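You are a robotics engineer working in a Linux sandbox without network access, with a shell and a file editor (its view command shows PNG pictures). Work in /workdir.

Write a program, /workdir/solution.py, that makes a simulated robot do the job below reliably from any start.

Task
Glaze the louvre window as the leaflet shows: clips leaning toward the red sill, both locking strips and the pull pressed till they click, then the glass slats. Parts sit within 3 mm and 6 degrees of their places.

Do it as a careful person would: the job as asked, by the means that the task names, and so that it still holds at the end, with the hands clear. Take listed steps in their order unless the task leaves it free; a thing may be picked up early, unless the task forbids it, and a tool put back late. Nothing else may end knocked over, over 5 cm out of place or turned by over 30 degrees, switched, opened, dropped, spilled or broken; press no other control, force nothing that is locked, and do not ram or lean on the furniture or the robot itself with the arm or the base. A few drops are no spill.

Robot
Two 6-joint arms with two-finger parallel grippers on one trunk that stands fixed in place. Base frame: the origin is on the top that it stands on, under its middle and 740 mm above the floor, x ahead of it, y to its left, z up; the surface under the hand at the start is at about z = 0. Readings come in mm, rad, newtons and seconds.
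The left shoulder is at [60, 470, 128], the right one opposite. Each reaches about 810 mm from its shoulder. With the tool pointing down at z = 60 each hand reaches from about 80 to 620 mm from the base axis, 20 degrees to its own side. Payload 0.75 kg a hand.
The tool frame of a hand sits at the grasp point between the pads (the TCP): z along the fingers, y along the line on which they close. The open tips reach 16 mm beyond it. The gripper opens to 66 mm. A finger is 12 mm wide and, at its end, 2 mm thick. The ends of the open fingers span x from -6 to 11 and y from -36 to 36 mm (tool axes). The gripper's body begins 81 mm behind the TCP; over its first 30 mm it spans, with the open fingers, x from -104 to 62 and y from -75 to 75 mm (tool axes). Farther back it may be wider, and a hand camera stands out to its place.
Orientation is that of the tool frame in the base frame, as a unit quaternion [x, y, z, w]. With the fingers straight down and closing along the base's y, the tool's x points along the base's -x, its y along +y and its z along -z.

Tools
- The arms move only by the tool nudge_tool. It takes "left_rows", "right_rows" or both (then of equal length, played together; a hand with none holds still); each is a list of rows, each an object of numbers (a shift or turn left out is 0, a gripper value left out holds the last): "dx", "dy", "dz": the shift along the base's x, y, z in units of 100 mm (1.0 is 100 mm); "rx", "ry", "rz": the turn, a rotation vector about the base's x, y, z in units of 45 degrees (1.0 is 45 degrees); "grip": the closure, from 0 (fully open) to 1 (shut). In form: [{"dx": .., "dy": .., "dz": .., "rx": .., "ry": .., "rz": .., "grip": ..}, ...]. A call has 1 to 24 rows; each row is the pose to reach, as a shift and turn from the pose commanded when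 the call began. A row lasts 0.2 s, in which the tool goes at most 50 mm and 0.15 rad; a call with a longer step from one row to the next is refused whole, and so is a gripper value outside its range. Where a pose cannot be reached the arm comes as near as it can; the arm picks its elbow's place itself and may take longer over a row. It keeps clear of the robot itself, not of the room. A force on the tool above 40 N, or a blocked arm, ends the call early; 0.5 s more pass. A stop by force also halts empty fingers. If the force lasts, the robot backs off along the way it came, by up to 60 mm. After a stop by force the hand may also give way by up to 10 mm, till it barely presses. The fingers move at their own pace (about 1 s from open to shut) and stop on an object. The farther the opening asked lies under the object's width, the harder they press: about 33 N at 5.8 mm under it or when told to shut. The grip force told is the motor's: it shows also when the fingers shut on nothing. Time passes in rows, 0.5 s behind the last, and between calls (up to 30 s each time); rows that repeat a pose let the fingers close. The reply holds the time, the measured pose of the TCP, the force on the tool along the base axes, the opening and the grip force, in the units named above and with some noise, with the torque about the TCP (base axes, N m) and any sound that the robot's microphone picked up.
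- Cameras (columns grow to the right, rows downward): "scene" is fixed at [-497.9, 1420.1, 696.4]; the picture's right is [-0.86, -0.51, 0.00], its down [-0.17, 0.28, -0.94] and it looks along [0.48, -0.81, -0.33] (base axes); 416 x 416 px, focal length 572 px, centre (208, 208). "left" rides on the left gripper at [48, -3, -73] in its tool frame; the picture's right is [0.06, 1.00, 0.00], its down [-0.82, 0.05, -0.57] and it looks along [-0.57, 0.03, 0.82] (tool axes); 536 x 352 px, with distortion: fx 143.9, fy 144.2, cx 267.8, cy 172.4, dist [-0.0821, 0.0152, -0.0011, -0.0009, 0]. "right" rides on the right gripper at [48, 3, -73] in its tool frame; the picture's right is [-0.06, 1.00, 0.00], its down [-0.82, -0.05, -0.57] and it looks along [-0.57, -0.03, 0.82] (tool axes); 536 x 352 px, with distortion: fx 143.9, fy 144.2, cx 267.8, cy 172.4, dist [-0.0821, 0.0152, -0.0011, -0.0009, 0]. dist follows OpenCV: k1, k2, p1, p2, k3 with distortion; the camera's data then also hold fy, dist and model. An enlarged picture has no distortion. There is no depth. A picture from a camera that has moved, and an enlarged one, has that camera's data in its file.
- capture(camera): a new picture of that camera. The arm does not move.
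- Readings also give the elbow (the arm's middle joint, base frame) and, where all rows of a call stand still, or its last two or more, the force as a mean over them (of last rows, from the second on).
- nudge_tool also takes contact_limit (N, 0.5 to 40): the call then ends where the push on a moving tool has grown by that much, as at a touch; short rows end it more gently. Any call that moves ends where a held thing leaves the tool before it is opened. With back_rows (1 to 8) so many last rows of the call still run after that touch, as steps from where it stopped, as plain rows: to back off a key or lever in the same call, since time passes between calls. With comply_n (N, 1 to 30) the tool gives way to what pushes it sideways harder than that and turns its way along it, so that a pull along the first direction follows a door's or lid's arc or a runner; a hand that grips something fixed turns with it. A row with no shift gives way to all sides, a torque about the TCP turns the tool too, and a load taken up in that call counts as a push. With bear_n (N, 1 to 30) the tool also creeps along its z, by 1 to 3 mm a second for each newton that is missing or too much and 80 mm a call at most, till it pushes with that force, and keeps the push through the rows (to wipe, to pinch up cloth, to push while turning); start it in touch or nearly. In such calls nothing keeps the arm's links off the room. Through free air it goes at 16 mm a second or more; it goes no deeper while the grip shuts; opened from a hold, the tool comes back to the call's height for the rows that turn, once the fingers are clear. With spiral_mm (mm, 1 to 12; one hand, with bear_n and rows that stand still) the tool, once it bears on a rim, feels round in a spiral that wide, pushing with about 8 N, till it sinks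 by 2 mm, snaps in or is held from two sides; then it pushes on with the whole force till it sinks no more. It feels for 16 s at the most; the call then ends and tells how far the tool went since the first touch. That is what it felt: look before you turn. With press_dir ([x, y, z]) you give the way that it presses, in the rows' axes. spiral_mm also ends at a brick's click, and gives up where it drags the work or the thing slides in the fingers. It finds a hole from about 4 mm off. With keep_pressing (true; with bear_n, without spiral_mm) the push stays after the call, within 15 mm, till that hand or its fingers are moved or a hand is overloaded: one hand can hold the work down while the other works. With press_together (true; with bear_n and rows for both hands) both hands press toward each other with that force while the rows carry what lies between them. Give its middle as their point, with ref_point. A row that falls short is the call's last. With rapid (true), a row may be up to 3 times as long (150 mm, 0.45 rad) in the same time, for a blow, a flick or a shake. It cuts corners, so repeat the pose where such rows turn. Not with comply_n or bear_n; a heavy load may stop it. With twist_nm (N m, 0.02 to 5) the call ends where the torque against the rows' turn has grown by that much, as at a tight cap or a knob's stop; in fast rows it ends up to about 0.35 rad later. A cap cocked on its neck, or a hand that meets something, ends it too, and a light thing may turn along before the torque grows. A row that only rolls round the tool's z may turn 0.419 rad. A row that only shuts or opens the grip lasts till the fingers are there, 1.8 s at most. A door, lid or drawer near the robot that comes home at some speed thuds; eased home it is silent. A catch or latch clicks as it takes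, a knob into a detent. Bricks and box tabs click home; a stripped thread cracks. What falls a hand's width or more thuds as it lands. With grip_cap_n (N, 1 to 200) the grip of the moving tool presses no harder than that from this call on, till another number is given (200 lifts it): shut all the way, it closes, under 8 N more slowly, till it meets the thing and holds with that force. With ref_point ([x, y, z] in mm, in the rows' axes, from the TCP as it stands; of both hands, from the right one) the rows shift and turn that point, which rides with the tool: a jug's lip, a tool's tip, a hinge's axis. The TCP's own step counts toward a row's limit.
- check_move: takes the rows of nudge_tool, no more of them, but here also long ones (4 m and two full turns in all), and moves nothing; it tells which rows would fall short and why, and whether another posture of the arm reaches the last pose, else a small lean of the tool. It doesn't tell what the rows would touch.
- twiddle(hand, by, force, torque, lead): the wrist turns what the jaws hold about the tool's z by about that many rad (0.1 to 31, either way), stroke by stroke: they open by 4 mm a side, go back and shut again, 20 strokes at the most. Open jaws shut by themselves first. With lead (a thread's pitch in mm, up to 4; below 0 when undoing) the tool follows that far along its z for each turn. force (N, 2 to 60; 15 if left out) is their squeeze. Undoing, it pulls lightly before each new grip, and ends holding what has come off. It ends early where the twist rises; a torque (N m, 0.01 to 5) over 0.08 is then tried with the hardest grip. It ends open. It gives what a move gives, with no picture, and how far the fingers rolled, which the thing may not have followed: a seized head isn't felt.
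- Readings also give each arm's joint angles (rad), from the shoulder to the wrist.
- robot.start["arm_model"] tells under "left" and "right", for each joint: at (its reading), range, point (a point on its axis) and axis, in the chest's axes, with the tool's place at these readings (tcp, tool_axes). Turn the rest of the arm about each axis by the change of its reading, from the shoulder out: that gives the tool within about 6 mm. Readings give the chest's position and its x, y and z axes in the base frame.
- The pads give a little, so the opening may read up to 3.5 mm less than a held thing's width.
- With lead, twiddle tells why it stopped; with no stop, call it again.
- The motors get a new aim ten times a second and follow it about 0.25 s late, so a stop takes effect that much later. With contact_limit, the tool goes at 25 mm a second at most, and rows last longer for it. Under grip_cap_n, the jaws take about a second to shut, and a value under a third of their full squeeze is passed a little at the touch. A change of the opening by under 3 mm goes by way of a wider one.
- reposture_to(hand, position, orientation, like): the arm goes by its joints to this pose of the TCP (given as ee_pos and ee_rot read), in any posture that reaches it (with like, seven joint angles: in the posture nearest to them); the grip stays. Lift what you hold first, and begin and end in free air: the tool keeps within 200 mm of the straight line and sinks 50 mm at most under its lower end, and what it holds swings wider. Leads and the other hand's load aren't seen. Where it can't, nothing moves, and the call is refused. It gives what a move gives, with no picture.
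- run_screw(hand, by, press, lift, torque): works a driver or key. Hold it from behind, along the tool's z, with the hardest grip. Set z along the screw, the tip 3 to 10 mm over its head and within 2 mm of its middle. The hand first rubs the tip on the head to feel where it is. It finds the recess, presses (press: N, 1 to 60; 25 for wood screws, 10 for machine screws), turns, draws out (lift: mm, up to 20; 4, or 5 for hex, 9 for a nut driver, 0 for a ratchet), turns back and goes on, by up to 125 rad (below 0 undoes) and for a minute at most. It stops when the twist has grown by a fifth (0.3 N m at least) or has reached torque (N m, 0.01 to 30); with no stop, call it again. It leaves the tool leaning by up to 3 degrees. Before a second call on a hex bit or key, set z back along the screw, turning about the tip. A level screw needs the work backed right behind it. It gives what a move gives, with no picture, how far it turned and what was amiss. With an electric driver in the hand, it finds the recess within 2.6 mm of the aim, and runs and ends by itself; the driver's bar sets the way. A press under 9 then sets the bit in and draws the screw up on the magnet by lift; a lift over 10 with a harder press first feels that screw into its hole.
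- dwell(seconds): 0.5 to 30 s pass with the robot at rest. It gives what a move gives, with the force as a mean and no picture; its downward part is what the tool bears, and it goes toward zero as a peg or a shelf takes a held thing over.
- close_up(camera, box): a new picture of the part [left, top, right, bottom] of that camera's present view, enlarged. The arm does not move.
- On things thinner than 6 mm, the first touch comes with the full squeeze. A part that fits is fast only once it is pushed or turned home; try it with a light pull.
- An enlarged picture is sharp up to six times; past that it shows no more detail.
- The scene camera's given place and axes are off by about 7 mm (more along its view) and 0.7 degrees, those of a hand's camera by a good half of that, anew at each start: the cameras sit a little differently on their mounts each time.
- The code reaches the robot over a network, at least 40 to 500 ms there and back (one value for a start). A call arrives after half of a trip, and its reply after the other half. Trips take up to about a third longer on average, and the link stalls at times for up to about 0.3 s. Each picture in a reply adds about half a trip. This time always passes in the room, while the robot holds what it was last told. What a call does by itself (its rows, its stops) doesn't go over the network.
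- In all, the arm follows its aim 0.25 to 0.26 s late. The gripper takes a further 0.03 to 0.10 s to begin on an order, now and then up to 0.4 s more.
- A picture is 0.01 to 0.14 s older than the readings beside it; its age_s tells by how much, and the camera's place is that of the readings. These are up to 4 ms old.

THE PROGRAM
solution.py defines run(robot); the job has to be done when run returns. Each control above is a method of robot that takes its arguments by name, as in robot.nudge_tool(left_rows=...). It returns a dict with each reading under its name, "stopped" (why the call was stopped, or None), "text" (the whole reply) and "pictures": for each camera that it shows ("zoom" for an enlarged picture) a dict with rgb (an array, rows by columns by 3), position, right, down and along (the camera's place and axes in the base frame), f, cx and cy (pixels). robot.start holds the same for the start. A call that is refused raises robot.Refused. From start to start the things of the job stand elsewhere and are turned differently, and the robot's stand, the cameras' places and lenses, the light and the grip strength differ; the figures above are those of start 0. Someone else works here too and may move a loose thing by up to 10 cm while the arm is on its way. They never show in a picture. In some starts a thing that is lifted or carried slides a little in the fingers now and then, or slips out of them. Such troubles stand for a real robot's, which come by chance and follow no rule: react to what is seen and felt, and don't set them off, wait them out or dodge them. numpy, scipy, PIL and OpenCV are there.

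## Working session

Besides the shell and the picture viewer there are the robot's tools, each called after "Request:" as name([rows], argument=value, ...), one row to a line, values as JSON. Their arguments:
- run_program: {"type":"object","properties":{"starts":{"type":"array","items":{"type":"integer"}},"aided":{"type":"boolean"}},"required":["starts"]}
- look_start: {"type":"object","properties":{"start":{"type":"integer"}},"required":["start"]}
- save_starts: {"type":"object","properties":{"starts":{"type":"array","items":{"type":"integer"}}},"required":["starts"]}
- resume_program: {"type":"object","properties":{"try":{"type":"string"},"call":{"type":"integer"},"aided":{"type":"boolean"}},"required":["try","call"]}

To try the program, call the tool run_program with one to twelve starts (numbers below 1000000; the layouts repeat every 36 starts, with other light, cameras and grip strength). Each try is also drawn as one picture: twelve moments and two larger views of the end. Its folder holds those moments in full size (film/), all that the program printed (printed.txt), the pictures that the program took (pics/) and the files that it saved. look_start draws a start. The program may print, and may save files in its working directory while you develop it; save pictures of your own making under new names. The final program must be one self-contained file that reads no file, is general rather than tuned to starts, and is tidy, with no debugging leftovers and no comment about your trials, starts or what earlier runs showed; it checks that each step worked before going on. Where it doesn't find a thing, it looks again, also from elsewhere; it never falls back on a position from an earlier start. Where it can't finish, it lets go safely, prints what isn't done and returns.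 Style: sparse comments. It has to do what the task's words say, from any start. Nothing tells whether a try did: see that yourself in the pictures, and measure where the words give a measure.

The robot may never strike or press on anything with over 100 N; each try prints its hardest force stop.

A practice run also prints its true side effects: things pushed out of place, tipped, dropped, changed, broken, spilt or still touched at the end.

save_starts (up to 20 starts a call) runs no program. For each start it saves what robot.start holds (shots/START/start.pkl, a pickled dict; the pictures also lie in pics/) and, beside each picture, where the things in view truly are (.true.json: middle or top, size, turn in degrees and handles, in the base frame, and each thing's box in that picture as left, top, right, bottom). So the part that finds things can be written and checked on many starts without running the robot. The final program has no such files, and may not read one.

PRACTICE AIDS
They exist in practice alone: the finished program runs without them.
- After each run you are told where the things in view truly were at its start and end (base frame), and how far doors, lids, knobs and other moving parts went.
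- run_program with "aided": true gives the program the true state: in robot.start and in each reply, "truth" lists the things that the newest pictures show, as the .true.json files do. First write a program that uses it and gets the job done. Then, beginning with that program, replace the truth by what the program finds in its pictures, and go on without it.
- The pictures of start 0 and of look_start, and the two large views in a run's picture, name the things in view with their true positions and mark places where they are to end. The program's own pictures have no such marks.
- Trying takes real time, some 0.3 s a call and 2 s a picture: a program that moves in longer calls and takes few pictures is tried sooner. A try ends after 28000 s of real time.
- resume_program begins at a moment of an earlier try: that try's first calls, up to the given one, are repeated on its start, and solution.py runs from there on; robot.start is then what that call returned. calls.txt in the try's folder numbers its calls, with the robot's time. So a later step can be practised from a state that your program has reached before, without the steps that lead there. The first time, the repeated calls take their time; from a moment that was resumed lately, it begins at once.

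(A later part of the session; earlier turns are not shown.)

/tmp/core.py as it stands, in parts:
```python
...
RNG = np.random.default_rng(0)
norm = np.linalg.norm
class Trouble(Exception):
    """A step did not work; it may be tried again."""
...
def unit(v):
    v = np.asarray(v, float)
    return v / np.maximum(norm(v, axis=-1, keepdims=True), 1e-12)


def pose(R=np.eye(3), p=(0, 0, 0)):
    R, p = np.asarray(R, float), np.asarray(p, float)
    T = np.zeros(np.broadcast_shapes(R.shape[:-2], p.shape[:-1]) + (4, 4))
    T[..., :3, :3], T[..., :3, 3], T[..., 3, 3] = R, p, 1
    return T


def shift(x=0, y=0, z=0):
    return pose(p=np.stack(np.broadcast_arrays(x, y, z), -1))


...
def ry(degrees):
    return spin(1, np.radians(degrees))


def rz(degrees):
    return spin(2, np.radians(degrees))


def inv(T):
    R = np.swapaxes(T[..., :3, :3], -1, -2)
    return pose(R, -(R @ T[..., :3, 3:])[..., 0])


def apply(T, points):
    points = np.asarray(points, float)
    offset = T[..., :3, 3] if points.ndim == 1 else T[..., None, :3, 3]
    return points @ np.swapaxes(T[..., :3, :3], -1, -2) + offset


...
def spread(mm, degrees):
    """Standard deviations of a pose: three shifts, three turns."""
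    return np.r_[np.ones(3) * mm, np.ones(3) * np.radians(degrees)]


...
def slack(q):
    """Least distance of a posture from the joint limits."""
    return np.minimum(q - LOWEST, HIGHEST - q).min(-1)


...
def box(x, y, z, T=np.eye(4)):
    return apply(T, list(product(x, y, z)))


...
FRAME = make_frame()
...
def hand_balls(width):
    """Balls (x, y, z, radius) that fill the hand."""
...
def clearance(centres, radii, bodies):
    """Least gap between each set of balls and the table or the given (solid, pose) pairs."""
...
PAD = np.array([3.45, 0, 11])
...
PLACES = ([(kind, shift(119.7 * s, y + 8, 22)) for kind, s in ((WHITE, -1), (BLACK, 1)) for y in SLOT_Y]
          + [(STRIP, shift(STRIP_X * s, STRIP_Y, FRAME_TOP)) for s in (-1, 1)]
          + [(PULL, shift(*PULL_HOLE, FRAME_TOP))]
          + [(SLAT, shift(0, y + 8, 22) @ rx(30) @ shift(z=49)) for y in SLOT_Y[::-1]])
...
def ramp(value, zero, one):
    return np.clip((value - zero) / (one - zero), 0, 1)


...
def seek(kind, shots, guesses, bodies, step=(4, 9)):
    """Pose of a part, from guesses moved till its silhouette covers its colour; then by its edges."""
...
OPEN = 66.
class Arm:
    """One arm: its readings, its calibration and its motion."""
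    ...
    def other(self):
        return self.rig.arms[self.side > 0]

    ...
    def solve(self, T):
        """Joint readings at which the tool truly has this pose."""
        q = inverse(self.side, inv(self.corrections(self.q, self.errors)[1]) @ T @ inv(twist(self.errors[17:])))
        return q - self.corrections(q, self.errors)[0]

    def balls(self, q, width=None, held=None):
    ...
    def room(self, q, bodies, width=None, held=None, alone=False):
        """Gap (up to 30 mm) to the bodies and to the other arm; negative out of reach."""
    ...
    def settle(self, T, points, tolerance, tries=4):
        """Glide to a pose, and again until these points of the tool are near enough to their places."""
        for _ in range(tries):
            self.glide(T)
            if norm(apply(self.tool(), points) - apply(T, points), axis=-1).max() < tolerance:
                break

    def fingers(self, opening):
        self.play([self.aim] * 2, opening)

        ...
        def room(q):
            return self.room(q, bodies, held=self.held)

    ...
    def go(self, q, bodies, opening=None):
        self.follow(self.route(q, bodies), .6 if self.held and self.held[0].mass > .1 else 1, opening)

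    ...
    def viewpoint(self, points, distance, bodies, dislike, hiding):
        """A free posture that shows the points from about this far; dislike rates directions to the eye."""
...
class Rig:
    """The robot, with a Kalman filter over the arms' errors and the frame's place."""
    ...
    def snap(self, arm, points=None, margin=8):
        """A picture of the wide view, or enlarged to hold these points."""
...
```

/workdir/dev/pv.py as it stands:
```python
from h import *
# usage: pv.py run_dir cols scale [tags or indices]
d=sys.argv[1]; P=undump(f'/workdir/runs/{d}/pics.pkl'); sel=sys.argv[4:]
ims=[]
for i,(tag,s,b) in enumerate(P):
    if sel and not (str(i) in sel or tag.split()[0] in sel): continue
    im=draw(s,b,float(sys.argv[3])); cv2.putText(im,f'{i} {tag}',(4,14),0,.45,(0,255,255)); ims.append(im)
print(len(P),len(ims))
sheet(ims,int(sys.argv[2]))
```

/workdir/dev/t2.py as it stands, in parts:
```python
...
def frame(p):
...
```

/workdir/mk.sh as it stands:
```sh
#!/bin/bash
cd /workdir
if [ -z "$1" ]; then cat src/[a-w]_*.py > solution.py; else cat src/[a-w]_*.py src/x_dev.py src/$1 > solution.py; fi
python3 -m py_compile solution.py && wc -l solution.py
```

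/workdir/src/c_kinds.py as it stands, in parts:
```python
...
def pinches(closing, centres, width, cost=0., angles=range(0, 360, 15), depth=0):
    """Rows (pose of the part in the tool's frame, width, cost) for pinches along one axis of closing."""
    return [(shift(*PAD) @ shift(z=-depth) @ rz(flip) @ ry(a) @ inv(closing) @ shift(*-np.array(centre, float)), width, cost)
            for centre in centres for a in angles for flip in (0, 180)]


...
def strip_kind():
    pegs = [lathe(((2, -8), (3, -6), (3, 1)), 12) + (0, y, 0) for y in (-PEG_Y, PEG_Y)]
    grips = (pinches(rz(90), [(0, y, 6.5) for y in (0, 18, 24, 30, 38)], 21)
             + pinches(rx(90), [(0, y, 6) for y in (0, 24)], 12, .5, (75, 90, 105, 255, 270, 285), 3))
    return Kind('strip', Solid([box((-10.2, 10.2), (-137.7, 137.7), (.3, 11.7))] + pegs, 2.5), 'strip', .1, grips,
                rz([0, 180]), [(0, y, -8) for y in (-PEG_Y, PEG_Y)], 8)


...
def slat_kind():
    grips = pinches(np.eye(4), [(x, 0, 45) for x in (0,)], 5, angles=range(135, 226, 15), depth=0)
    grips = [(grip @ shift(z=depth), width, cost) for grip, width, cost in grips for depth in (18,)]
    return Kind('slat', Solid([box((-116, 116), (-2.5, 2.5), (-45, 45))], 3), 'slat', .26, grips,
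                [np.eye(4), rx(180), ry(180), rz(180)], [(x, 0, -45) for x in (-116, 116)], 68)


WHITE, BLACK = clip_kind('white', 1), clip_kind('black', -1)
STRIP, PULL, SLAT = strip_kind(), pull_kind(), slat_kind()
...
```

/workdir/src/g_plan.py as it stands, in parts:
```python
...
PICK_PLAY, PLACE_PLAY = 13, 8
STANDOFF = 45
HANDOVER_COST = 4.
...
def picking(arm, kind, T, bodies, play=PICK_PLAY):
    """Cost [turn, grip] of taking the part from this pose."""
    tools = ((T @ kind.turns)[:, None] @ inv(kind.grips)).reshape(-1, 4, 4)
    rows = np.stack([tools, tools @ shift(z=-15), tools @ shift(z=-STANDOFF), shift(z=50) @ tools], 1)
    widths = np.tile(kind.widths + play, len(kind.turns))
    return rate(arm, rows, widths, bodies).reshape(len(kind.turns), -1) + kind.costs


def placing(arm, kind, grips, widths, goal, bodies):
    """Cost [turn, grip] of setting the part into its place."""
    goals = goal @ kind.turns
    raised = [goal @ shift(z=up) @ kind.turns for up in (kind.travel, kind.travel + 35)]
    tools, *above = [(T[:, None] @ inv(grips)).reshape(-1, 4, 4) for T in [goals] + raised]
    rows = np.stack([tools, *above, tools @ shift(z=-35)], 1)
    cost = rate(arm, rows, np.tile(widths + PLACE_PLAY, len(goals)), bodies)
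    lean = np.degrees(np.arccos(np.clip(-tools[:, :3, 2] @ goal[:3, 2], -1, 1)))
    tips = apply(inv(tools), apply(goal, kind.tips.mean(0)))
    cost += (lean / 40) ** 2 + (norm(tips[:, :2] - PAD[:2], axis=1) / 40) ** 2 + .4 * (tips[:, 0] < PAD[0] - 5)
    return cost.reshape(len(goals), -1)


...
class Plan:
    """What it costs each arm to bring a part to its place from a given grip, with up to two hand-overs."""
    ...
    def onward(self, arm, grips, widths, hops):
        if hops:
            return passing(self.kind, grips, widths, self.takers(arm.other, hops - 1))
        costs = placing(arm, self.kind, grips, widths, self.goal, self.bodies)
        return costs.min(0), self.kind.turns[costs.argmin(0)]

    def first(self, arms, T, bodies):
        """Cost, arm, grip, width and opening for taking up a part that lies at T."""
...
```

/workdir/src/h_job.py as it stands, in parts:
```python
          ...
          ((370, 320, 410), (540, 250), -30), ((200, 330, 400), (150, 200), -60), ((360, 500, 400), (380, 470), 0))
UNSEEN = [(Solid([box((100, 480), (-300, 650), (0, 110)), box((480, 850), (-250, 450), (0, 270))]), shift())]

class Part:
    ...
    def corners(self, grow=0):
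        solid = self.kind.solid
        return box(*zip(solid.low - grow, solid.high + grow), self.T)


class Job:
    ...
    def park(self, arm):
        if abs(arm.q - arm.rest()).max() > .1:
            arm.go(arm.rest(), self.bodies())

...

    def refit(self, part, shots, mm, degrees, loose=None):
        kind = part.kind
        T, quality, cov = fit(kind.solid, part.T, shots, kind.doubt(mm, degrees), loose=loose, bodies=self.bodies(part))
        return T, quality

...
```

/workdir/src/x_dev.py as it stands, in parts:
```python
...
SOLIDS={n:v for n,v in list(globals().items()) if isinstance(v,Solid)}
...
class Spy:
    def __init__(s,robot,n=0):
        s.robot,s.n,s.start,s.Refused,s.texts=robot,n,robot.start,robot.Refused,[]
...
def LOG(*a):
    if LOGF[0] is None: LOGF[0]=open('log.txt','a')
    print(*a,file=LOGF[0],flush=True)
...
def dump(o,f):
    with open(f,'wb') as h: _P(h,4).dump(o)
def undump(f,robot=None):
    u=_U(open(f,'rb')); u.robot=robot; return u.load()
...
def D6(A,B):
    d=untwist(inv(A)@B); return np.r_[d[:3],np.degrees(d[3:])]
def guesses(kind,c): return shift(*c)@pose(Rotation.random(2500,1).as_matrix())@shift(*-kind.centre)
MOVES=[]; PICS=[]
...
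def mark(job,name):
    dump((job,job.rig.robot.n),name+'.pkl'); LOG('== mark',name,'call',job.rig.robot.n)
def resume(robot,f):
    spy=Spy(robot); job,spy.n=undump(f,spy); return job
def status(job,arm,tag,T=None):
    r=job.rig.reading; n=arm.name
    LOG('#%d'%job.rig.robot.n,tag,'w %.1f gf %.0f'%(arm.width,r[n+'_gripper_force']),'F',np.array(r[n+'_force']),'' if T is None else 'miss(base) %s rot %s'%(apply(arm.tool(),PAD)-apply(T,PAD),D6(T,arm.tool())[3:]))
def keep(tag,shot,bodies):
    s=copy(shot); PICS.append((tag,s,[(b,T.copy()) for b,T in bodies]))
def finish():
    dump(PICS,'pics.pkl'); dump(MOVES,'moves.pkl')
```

```bash
cd /workdir && ls runs | tail -2; d=$(ls runs | tail -1); cat runs/$d/log.txt | cut -c1-220; cd dev; python3 pv.py $d 3 1 pre at hand hov in end
```

```text
016_start0
017_start0
plan 1.9676793411171734 right [ -7.5  -19.    32.91] [-0.   -0.5  -0.87] [-0.   -0.87  0.5 ] [1.61]
pregrasp 0.8712871287128713 [ 0.3  -0.09 -0.57 -0.59  0.77 -0.99]
#57 near w 28.0 gf 0 F [-2.7 -6.9  2.1] miss(base) [-0.34  0.13 -0.05] rot [ 0.12  0.11 -0.04]
#58 at w 28.0 gf 0 F [-3.  -6.3  2.6] miss(base) [-0.47 -0.45 -0.86] rot [-0.06  0.16 -0.12]
atgrasp 0.875 [ 0.2  -0.31  0.09 -0.03 -0.43  0.25] [ 0.11  0.8   0.2   0.08 -0.42  0.19]
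#60 shut w 14.1 gf 33 F [-2.1 -3.7  2. ] miss(base) [-0.44  0.81 -0.57] rot [-0.39  0.07 -0.18]
#61 lifted w 14.1 gf 33 F [ 0.7  0.  -5.7] 
inhand 0.7684210526315789 [ 0.75 -0.13 -0.54 -0.71  0.34  0.62] [0.22 0.19 0.54 0.87 0.39 0.48]
#64 hover w 14.1 gf 33 F [0.4 0.3 2.4] miss(base) [ 2.56 -1.12  1.36] rot [-0.12 -0.41 -0.01]
== mark hover call 64
sight True 0.8896551724137931 [-0.23  0.08 -0.69  0.06 -0.05 -0.18]
sight True 0.8802816901408451 [ 0.01 -0.07 -0.94  0.26 -0.09  0.  ]
own 0.78125 tip [[ 1.33  3.05 29.41]] [ 0.45 -0.28 -0.23] [0.18 0.16 0.5  0.75 0.38 0.42]
obs 0.9009009009009009 tip [[ 0.75  3.35 29.73]] [0.13 0.42 0.27] [0.16 0.6  0.18 0.66 0.26 0.8 ]
both 0.8544303797468354 tip [[ 1.26  2.93 29.77]] [ 0.02 -0.22 -0.16] [0.15 0.21 0.22 0.45 0.16 0.3 ]
== mark seen call 67
#68 up 3 w 14.1 gf 33 F [5.8 4.2 2.2] miss(base) [0.69 0.41 0.99] rot [-0.37  0.21  0.28]
#69 up 2 w 14.1 gf 33 F [-1.7 -1.8  2.2] miss(base) [ 0.51 -0.34  0.02] rot [-0.03 -0.06 -0.  ]
#70 up -4 w 14.1 gf 33 F [1.9 0.6 3. ] miss(base) [-0.11  0.01 -0.16] rot [ 0.02  0.01 -0.18]
#72 up -10 w 14.1 gf 33 F [2.  1.5 4. ] miss(base) [-0.   -0.15  0.72] rot [ 0.04  0.01 -0.3 ]
#73 up -22 w 14.1 gf 33 F [ 0.7 -0.8  8.9] miss(base) [-0.11  0.15  5.44] rot [-0.36 -0.08 -0.45]
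#74 up -26 w 14.1 gf 33 F [-4.5 -5.7  5.9] miss(base) [-0.04 -0.43  5.44] rot [-0.39 -0.08 -0.32]
== mark one call 78
8 8
```

View /workdir/v/a.png

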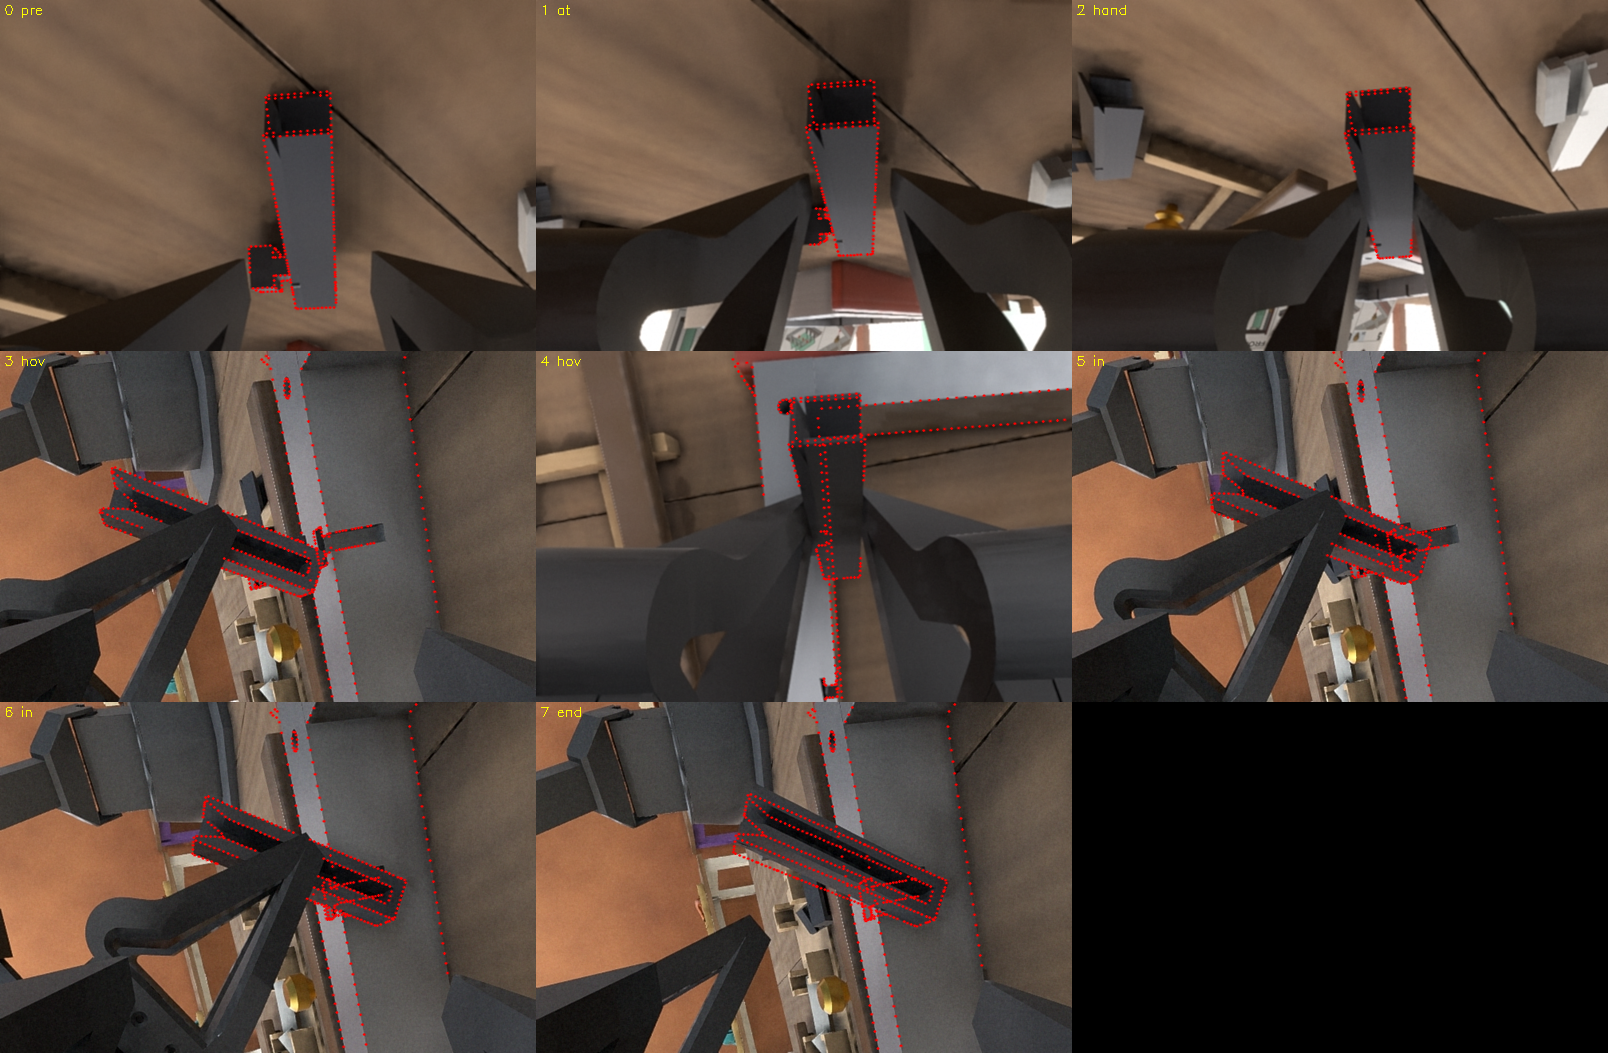

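```bash
cd /workdir
cd dev; cat > p7.py <<'E'
from h import *
job,n=undump('/workdir/runs/015_start0/found.pkl'); rig=job.rig; L,R=job.arms
b=[(FRAME,rig.frame)]+[(k.solid,rig.frame@g) for k,g in PLACES[:6]]
for arm,i in ((L,6),(R,7)):
  goal=rig.frame@PLACES[i][1]; res=[]
  for y,z,a,flip in product(range(-36,40,3),(8,),range(-30,31,10),(0,180)):
    grip=shift(*PAD)@rz(flip)@ry(a)@inv(rz(90))@shift(0,-y,-z)
    tool=goal@shift(z=1.5)@inv(grip); c=hand_balls(21+5)
    gap=clearance(apply(tool,c[:,:3])[None],c[:,3],b)[0]
    res.append((round(gap,1),y,a,flip))
  for y in range(-36,40,3): print(max(r for r in res if r[1]==y),end=' ')
  print()
E
python3 p7.py | sed 's/np.float64//g'
```

```text
((-143.9), -36, 30, 180) ((-143.9), -33, 30, 180) ((-143.9), -30, 30, 180) ((-143.9), -27, 30, 180) ((-143.9), -24, 30, 180) ((-143.9), -21, 30, 180) ((-143.9), -18, 30, 180) ((-143.9), -15, 30, 180) ((-143.9), -12, 30, 180) ((-143.9), -9, 30, 180) ((-143.9), -6, 30, 180) ((-143.9), -3, 30, 180) ((-143.9), 0, 30, 180) ((-143.9), 3, 30, 180) ((-143.9), 6, 30, 180) ((-143.9), 9, 30, 180) ((-143.9), 12, 30, 180) ((-143.9), 15, 30, 180) ((-143.9), 18, 30, 180) ((-143.9), 21, 30, 180) ((-143.9), 24, 30, 180) ((-143.9), 27, 30, 180) ((-143.9), 30, 30, 180) ((-143.9), 33, 30, 180) ((-143.9), 36, 30, 180) ((-143.9), 39, 30, 180) 
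((-143.9), -36, 30, 180) ((-143.9), -33, 30, 180) ((-143.9), -30, 30, 180) ((-143.9), -27, 30, 180) ((-143.9), -24, 30, 180) ((-143.9), -21, 30, 180) ((-143.9), -18, 30, 180) ((-143.9), -15, 30, 180) ((-143.9), -12, 30, 180) ((-143.9), -9, 30, 180) ((-143.9), -6, 30, 180) ((-143.9), -3, 30, 180) ((-143.9), 0, 30, 180) ((-143.9), 3, 30, 180) ((-143.9), 6, 30, 180) ((-143.9), 9, 30, 180) ((-143.9), 12, 30, 180) ((-143.9), 15, 30, 180) ((-143.9), 18, 30, 180) ((-143.9), 21, 30, 180) ((-143.9), 24, 30, 180) ((-143.9), 27, 30, 180) ((-143.9), 30, 30, 180) ((-143.9), 33, 30, 180) ((-143.9), 36, 30, 180) ((-143.9), 39, 30, 180) 
```

```bash
cd /workdir/dev; sed -i 's/@ry(a)@/@ry(a+180)@/; s/range(-36,40,3)/range(-30,40,3)/g' p7.py; python3 p7.py | sed 's/np.float64//g'
```

```text
((3.9), -30, 10, 180) ((3.4), -27, 20, 180) ((3.4), -24, 20, 180) ((3.1), -21, 30, 180) ((2.6), -18, 30, 180) ((0.7), -15, 30, 180) ((-1.9), -12, 30, 180) ((-4.5), -9, 30, 180) ((-5.2), -6, 30, 0) ((-5.8), -3, -30, 0) ((-4.7), 0, -20, 0) ((-4.0), 3, -30, 0) ((-3.9), 6, -30, 0) ((-3.6), 9, -10, 0) ((-2.9), 12, -20, 0) ((-2.9), 15, -10, 0) ((-1.5), 18, -20, 0) ((-1.2), 21, 10, 0) ((1.4), 24, 10, 0) ((4.0), 27, 10, 0) ((4.5), 30, 0, 180) ((4.5), 33, 0, 180) ((4.5), 36, 0, 180) ((4.0), 39, 10, 0) 
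((3.9), -30, 10, 180) ((3.4), -27, 20, 180) ((3.4), -24, 20, 180) ((3.1), -21, 30, 180) ((2.6), -18, 30, 180) ((0.7), -15, 30, 180) ((-1.9), -12, 30, 180) ((-4.5), -9, 30, 180) ((-5.2), -6, 30, 0) ((-5.8), -3, -30, 0) ((-4.7), 0, -20, 0) ((-4.0), 3, -30, 0) ((-3.9), 6, -30, 0) ((-3.6), 9, -10, 0) ((-2.9), 12, -20, 0) ((-2.9), 15, -10, 0) ((-1.5), 18, -20, 0) ((-1.2), 21, 10, 0) ((1.4), 24, 10, 0) ((4.0), 27, 10, 0) ((4.5), 30, 0, 180) ((4.5), 33, 0, 180) ((4.5), 36, 0, 180) ((4.0), 39, 10, 0) 
```

```bash
cd /workdir && python3 - <<'E'
s=open('src/c_kinds.py').read()
s=s.replace("pinches(rz(90), [(0, y, 6.5) for y in (0, 18, 24, 30, 38)], 21)","pinches(rz(90), [(0, y, 6) for y in (0, 30, 36)], 21, depth=-2)")
s=s.replace("""    grips = pinches(np.eye(4), [(x, 0, 45) for x in (0,)], 5, angles=range(135, 226, 15), depth=0)
    grips = [(grip @ shift(z=depth), width, cost) for grip, width, cost in grips for depth in (18,)]
""","""    grips = pinches(np.eye(4), [(0, 0, 27)], 5, angles=range(135, 226, 15))
""")
open('src/c_kinds.py','w').write(s)
s=open('src/g_plan.py').read()
s=s.replace("""    goals = goal @ kind.turns
    raised = [goal @ shift(z=up) @ kind.turns for up in (kind.travel, kind.travel + 35)]
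    tools, *above = [(T[:, None] @ inv(grips)).reshape(-1, 4, 4) for T in [goals] + raised]
""","""    tools, *above = [((goal @ shift(z=up) @ kind.turns)[:, None] @ inv(grips)).reshape(-1, 4, 4)
                     for up in (1.5, kind.travel, kind.travel + 35)]
""")
s=s.replace("len(goals)","len(kind.turns)")
s+='''

def meeting(giver, taker_grip, width, bodies):
    """Postures of the giver, and of the taker at its standoff, for handing a part over."""
    (kind, grip), taker, n = giver.held, giver.other, 4000
    R = Rotation.from_quat(RNG.normal(size=(n, 4))).as_matrix()
    T = pose(R, RNG.uniform((200, -150, 130), (450, 150, 260), (n, 3))) @ shift(*-kind.centre)
    tools, taking = T @ inv(grip), T @ inv(taker_grip)
    give = giver.solve(np.stack([tools, tools @ shift(z=-STANDOFF)], 1))
    take = taker.solve(np.stack([taking, taking @ shift(z=-STANDOFF)], 1))
    limits = np.minimum(slack(give), slack(take)).min(1)
    jump = np.maximum(abs(np.diff(give, axis=1)), abs(np.diff(take, axis=1))).max((1, 2))
    cost = np.where(limits > .08, 3 * ramp(limits, .45, .08) + 2 * jump + T[:, 2, 3] / 150, np.inf)
    for hand in (tools, taking):
        lever = apply(T, kind.centre) - apply(hand, PAD)
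        cost += .2 * kind.mass * norm(lever[:, :2], axis=1) + .7 * hand[:, 2, 2]
    for k in np.argsort(cost)[:60]:
        if cost[k] < np.inf and min(giver.room(give[k], bodies, held=giver.held, alone=True).min(),
                                    taker.room(take[k], bodies, width + PICK_PLAY, alone=True).min()) > 20:
            return give[k, 0], take[k, 1]
    raise Trouble(f'the hands cannot meet to pass the {kind.name}')
'''
open('src/g_plan.py','w').write(s)

s=open('src/h_job.py').read()
a=s.index("    def refit(self")
s=s[:a]+'''    def grasp(self, arm, part, grip, width, opening):
        """From the standoff: look at the part, move in and shut the fingers on it."""
        kind = part.kind
        shot = self.rig.snap(arm, part.corners(8))
        T, quality, _ = fit(kind.solid, part.T, [shot], kind.doubt(3.5, 3), bodies=self.bodies(part), starts=100)
        if quality < GOOD_FIT:
            raise Trouble(f'the {kind.name} is not where it was')
        part.T = T
        tool = T @ inv(grip)
        arm.glide(tool @ shift(z=-16), step=8)
        arm.settle(tool @ shift(z=-12), PAD, 1.2, 2)
        arm.glide(tool, step=3, free=False)
        if norm(apply(arm.tool(), PAD) - apply(tool, PAD)) > 3.5:
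            raise Trouble(f'the fingers met something at the {kind.name}')
        arm.fingers(0)
        if not -4 < arm.width - width < 2:
            arm.fingers(opening)
            raise Trouble(f'the fingers did not close on the {kind.name}')
        grip = inv(arm.tool()) @ T
        arm.held, self.carried = (kind, shift(y=-apply(grip, apply(inv(grip), PAD))[1]) @ grip), part

    def check_grip(self, arm, shots=None):
        """Measure how the part sits in the hand."""
        (kind, grip), part = arm.held, self.carried
        tool = arm.tool()
        part.T = tool @ grip
        shots = shots or [self.rig.snap(arm, part.corners(6))]
        loose = spread(.15, .05) if len(shots) > 1 else None
        for doubt in (spread((1.5, 1, 1.5), (1.5, 2.5, 1.5)), spread((4, 1.5, 5), (3, 9, 3))):
            T, quality, _ = fit(kind.solid, part.T, shots, doubt, tool @ shift(*PAD), loose, bodies=self.bodies(), starts=100)
            if quality > GOOD_FIT:
                arm.held, part.T = (kind, inv(tool) @ T), T
                return
        raise Trouble(f'the {kind.name} is not made out in the hand')

    def pick(self, part, arm, grip, width, opening):
        self.park(arm.other)
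        arm.go(arm.solve(part.T @ inv(grip) @ shift(z=-STANDOFF)), self.bodies(), opening)
        self.grasp(arm, part, grip, width, opening)
        arm.glide(shift(z=50) @ arm.tool(), step=8, free=False)
        self.check_grip(arm)

    def hand_over(self, giver, grip, width):
        taker, part, opening = giver.other, self.carried, width + PICK_PLAY
        give, take = meeting(giver, grip, width, self.bodies())
        self.park(taker)
        giver.go(give, self.bodies())
        self.check_grip(giver)
        taker.go(taker.solve(part.T @ inv(grip) @ shift(z=-STANDOFF)), self.bodies(), opening)
        self.grasp(taker, part, grip, width, opening)
        giver.held = None
        giver.fingers(giver.width + PLACE_PLAY + 2)
        giver.glide(giver.tool() @ shift(z=-STANDOFF), step=8)
        self.park(giver)
        self.check_grip(taker)

    def bring(self, plan):
        """Pass the carried part between the hands till one can set it in; gives that arm and the part's end pose."""
        for _ in range(4):
            arm = next(arm for arm in self.arms if arm.held)
            options = [plan.onward(arm, arm.held[1][None], np.array([arm.width + 1]), 0)]
            while len(options) < 3 and min(cost[0] for cost, _ in options) > len(options) * HANDOVER_COST + 1.5:
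                options.append(plan.onward(arm, arm.held[1][None], np.array([arm.width + 1]), len(options)))
            hops = np.argmin([cost[0] for cost, _ in options])
            (cost,), (choice,) = options[hops]
            if cost == np.inf:
                break
            if not hops:
                return arm, plan.goal @ choice
            self.hand_over(arm, *choice)
        raise Trouble(f'no way to set the {plan.kind.name} in')

    def watch(self, arm, kind, goal, lifted):
        """Put the camera where it sees a place, and a part lifted over it, from the side."""
        solid = kind.solid
        points = box(*zip(solid.low - 12, solid.high + (12, 12, 12 + lifted)), goal)
        across = unit(apply(arm.other.tool() @ arm.other.mount, np.zeros(3)) - points.mean(0))
        q, _ = arm.viewpoint(apply(goal @ shift(z=lifted), kind.balls[:, :3]), 110 + solid.radius, self.bodies(),
                             lambda toward: 3 * abs(toward[:, 2] - .6) + 2 * abs(toward @ across), self.bodies())
        arm.go(q, self.bodies(), OPEN)
        return points

    def sight(self, arms, points, *but):
        """Pictures of the frame from these hands, each matched to it."""
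        shots = [self.rig.snap(arm, points) for arm in arms]
        bodies = self.bodies(*but)[1:] + [(arm.held[0].solid, arm.tool() @ arm.held[1]) for arm in self.arms if arm.held]
        seen = [self.rig.sight(shot, bodies) for shot in shots]
        for shot in shots:
            shot.place()
        return shots, seen

    def insert(self, arm, end):
        """Set the carried part into its place; end is its pose there in the frame's axes."""
        kind, part = self.carried.kind, self.carried
        place = min((T for _, T in PLACES), key=lambda T: norm(T[:3, 3] - end[:3, 3]))

        def above(up):
            return self.rig.frame @ place @ shift(z=up) @ inv(place) @ end @ inv(arm.held[1])

        def height():
            return (inv(self.rig.frame @ place) @ arm.tool() @ arm.held[1])[2, 3]

        self.park(arm.other)
        arm.go(arm.solve(above(kind.travel + 35)), self.bodies())
        arm.glide(above(kind.travel + 9), step=6)
        points = self.watch(arm.other, kind, self.rig.frame @ place, kind.travel + 9)
        for attempt in range(5):
            shots, seen = self.sight([arm.other, arm], points)
            if not any(seen):
                raise Trouble('the frame is not where it was')
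            self.check_grip(arm, shots)
            tips = apply(arm.held[1] @ inv(end) @ place, kind.tips)
            arm.glide(above(kind.travel + 4), step=2)
            arm.settle(above(kind.travel + 2), tips, .7)
            arm.glide(above(kind.travel - 5), step=1.5, free=False)
            if height() < kind.travel - 2.5:
                break
            arm.glide(above(kind.travel + 9), free=False)
        else:
            raise Trouble(f'the {kind.name} does not go in')
        arm.glide(above(-2), step=2.5, free=False)
        if height() > 2:
            arm.glide(above(-8), step=2.5, free=False)
        return points, above, height

    def let_go(self, arm):
        part = self.carried
        part.T = arm.tool() @ arm.held[1]
        arm.glide(arm.tool(), free=False)
        arm.held = self.carried = None
        arm.fingers(arm.width + PLACE_PLAY)
        arm.glide(arm.tool() @ shift(z=-35), step=6, free=False)
'''
s=s.replace("UNSEEN =","GOOD_FIT = .62\nUNSEEN =")
open('src/h_job.py','w').write(s)

s=open('src/x_dev.py').read()
a=s.index("def status(")
s=s[:a]+'''def keep(tag,shot,bodies):
    PICS.append((tag,copy(shot),[(b,T.copy()) for b,T in bodies]))
def finish():
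    dump(PICS,'pics.pkl'); dump(MOVES,'moves.pkl')
def nameof(solid): return next((n for n,v in SOLIDS.items() if v is solid),'?')
import sys as _sys
def spy_on():
    global fit
    _fit=fit
    def fit(solid,T,shots,prior,*a,**k):
        r=_fit(solid,T,shots,prior,*a,**k); who=_sys._getframe(1).f_code.co_name
        if who in ('grasp','check_grip','inspect','sight','locate','check'):
            if who!='sight' or len(PICS): 
                if who!='sight': LOG('   fit',who,nameof(solid),'q %.2f'%r[1],'d',apply(r[0],solid.middle)-apply(T,solid.middle),D6(T,r[0])[3:],'pic',len(PICS))
                if who!='sight' or r[1]<.7:
                    for s in shots: keep('%s %.2f'%(who,r[1]),s,[(solid,r[0])])
        return r
    _sight=Rig.sight
    def sight(s,shot,bodies=(),guess=None):
        ok=_sight(s,shot,bodies,guess)
        if len(PICS): LOG('   sight',shot.arm.name,ok,'%.2f'%s.last[0],s.last[1]*[1,1,1,57,57,57])
        return ok
    Rig.sight=sight
    _glide=Arm.glide
    def glide(s,*T,**k):
        _glide(s,*T,**k); r=s.rig.reading
        LOG('   #%d'%s.rig.robot.n,s.name[0],_sys._getframe(1).f_code.co_name,'w%.1f'%s.width,'z%.1f'%apply(s.tool(),PAD)[2],'miss',(apply(s.tool(),PAD)-apply(T[-1],PAD)).round(1),D6(T[-1],s.tool())[3:].round(1),'F',np.array(r[s.name+'_force']).round())
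    Arm.glide=glide
    def init(s,*a): Exception.__init__(s,*a); LOG('!! ',*a)
    Trouble.__init__=init
    def wrap(name):
        f=getattr(Job,name)
        def g(s,*a,**k):
            LOG('>',name,'#%d t%.0f cpu%.0f'%(s.rig.robot.n,s.rig.reading['time_s'],time.process_time()),*[x.name if isinstance(x,(Arm,Kind)) else (x.kind.name,x.T[:3,3].round().tolist()) if isinstance(x,Part) else x for x in a if isinstance(x,(Arm,Part,Kind,int))])
            return f(s,*a,**k)
        setattr(Job,name,g)
    for name in ('pick','hand_over','insert','press','fill','recover','search','locate','lay_down'):
        if hasattr(Job,name): wrap(name)
'''
open('src/x_dev.py','w').write(s)
E
cat > src/x_e3.py <<'E'
def run(robot):
    spy_on()
    try: main(robot)
    finally: finish()
def do(job,k):
    rig=job.rig; kind,place=PLACES[k]
    best=(np.inf,)
    for part in job.parts:
        if part.kind is kind and part.place is None:
            plan=Plan(kind,rig.frame@place,job.bodies(part)); r=plan.first(job.arms,part.T,job.bodies(part))
            if r[0]<best[0]: best=(*r,part,plan)
    if len(best)==1: LOG('no plan',k); return
    cost,arm,grip,width,opening,part,plan=best; LOG('plan',k,cost,apply(inv(grip),PAD),inv(grip)[:3,2])
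    job.pick(part,arm,grip,width,opening)
    arm,end=job.bring(plan)
    points,above,height=job.insert(arm,inv(plan.goal@inv(place))@end); LOG('height',height())
    if kind in (STRIP,PULL):
        mark(job,'in%d'%k)
        for d in (-12,-16,-20):
            arm.glide(above(d),step=2,free=False); LOG('height',height())
    job.let_go(arm); part.place=k
    (shot,),_=job.sight([arm.other],points,part)
    T,q,_=fit(kind.solid,rig.frame@place,[shot],kind.doubt(2,2),bodies=job.bodies(part)); part.T=T
    LOG('END',k,q,D6(rig.frame@place,T)); keep('end',shot,[(kind.solid,T)])
    mark(job,'done%d'%k)
def main(robot):
    job=resume(robot,'/workdir/runs/017_start0/one.pkl'); job.parts[6].place=3
    P=undump('/workdir/runs/015_start0/pics.pkl')
    job.parts[11].T=seek(WHITE,[P[10][1],P[11][1]],guesses(WHITE,(365,-355,16)),job.bodies(job.parts[11]))[0]
    keep('x',P[10][1],[(WHITE.solid,job.parts[11].T)])
    for k in (0,1,4,5,2,6,7,8,9,10,11): do(job,k)
E
./mk.sh x_e3.py; tail -2 runs/017_start0/calls.txt
```

```text
1542 solution.py
77 134.7 s nudge_tool
78 134.8 s close_up
```

Request:
resume_program(try="017_start0", call=78)

```text
start 0: the program crashed; ended at 703 s after 332 calls; force stops 0; side effects: louvre pull is still touched; picture: runs/018_start0/film.png
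truly, at the start (base frame, mm): louvre window frame middle [398.0, 3.0, 20.0], turned -96.0 degrees; slat clip middle [101.0, -136.0, 11.0], turned 156.0 degrees; slat clip middle [365.0, -355.0, 16.0], turned -100.0 degrees; slat clip middle [540.0, -361.0, 11.0], turned 109.0 degrees; slat clip middle [153.0, -221.0, 11.0], turned -42.0 degrees; slat clip middle [263.0, -300.0, 13.0], turned -90.0 degrees; slat clip middle [610.0, -281.0, 11.0], turned 90.0 degrees; glass slat middle [255.0, 315.0, 51.0], turned -90.0 degrees; glass slat middle [315.0, 315.0, 51.0], turned -90.0 degrees; glass slat middle [375.0, 315.0, 51.0], turned -90.0 degrees; locking strip middle [355.0, -208.0, 16.0], turned -90.0 degrees; locking strip middle [503.0, -496.0, 10.0], turned -92.0 degrees; brass pull middle [355.0, -257.0, 18.0], turned 30.0 degrees; leaflet middle [671.0, 47.0, 133.0], turned -90.0 degrees
truly, at the end (base frame, mm): louvre window frame middle [400.0, 1.0, 20.0], turned -96.0 degrees; slat clip middle [348.0, 126.0, 52.0], turned -96.0 degrees; slat clip middle [365.0, -355.0, 16.0], turned -100.0 degrees; slat clip middle [423.0, 118.0, 52.0], turned -96.0 degrees; slat clip middle [324.0, -111.0, 52.0], turned -96.0 degrees; slat clip middle [473.0, -126.0, 52.0], turned -96.0 degrees; slat clip middle [399.0, -118.0, 52.0], turned -96.0 degrees; glass slat middle [255.0, 315.0, 51.0], turned -90.0 degrees; glass slat middle [315.0, 315.0, 51.0], turned -90.0 degrees; glass slat middle [375.0, 315.0, 51.0], turned -90.0 degrees; locking strip middle [420.0, 134.0, 42.0], turned 84.0 degrees; locking strip middle [393.0, -133.0, 42.0], turned 84.0 degrees; brass pull middle [277.0, 13.0, 66.0], turned 54.0 degrees; leaflet middle [671.0, 47.0, 133.0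], turned -90.0 degrees
Traceback (most recent call last):
  File "solution.py", line 1514, in run
    try: main(robot)
         ~~~~^^^^^^^
  File "solution.py", line 1542, in main
    for k in (0,1,4,5,2,6,7,8,9,10,11): do(job,k)
                                        ~~^^^^^^^
  File "solution.py", line 1527, in do
    points,above,height=job.insert(arm,inv(plan.goal@inv(place))@end); LOG('height',height())
                        ~~~~~~~~~~^^^^^^^^^^^^^^^^^^^^^^^^^^^^^^^^^^^
  File "solution.py", line 1508, in g
    return f(s,*a,**k)
  File "solution.py", line 1397, in insert
    points = self.watch(arm.other, kind, self.rig.frame @ place, kind.travel + 9)
  File "solution.py", line 1369, in watch
    q, _ = arm.viewpoint(apply(goal @ shift(z=lifted), kind.balls[:, :3]), 110 + solid.radius, self.bodies(),
           ~~~~~~~~~~~~~^^^^^^^^^^^^^^^^^^^^^^^^^^^^^^^^^^^^^^^^^^^^^^^^^^^^^^^^^^^^^^^^^^^^^^^^^^^^^^^^^^^^^
  File "solution.py", line 989, in viewpoint
    raise Trouble(f'the {self.name} camera has no viewpoint')
<run_path>.Trouble: the left camera has no viewpoint
```

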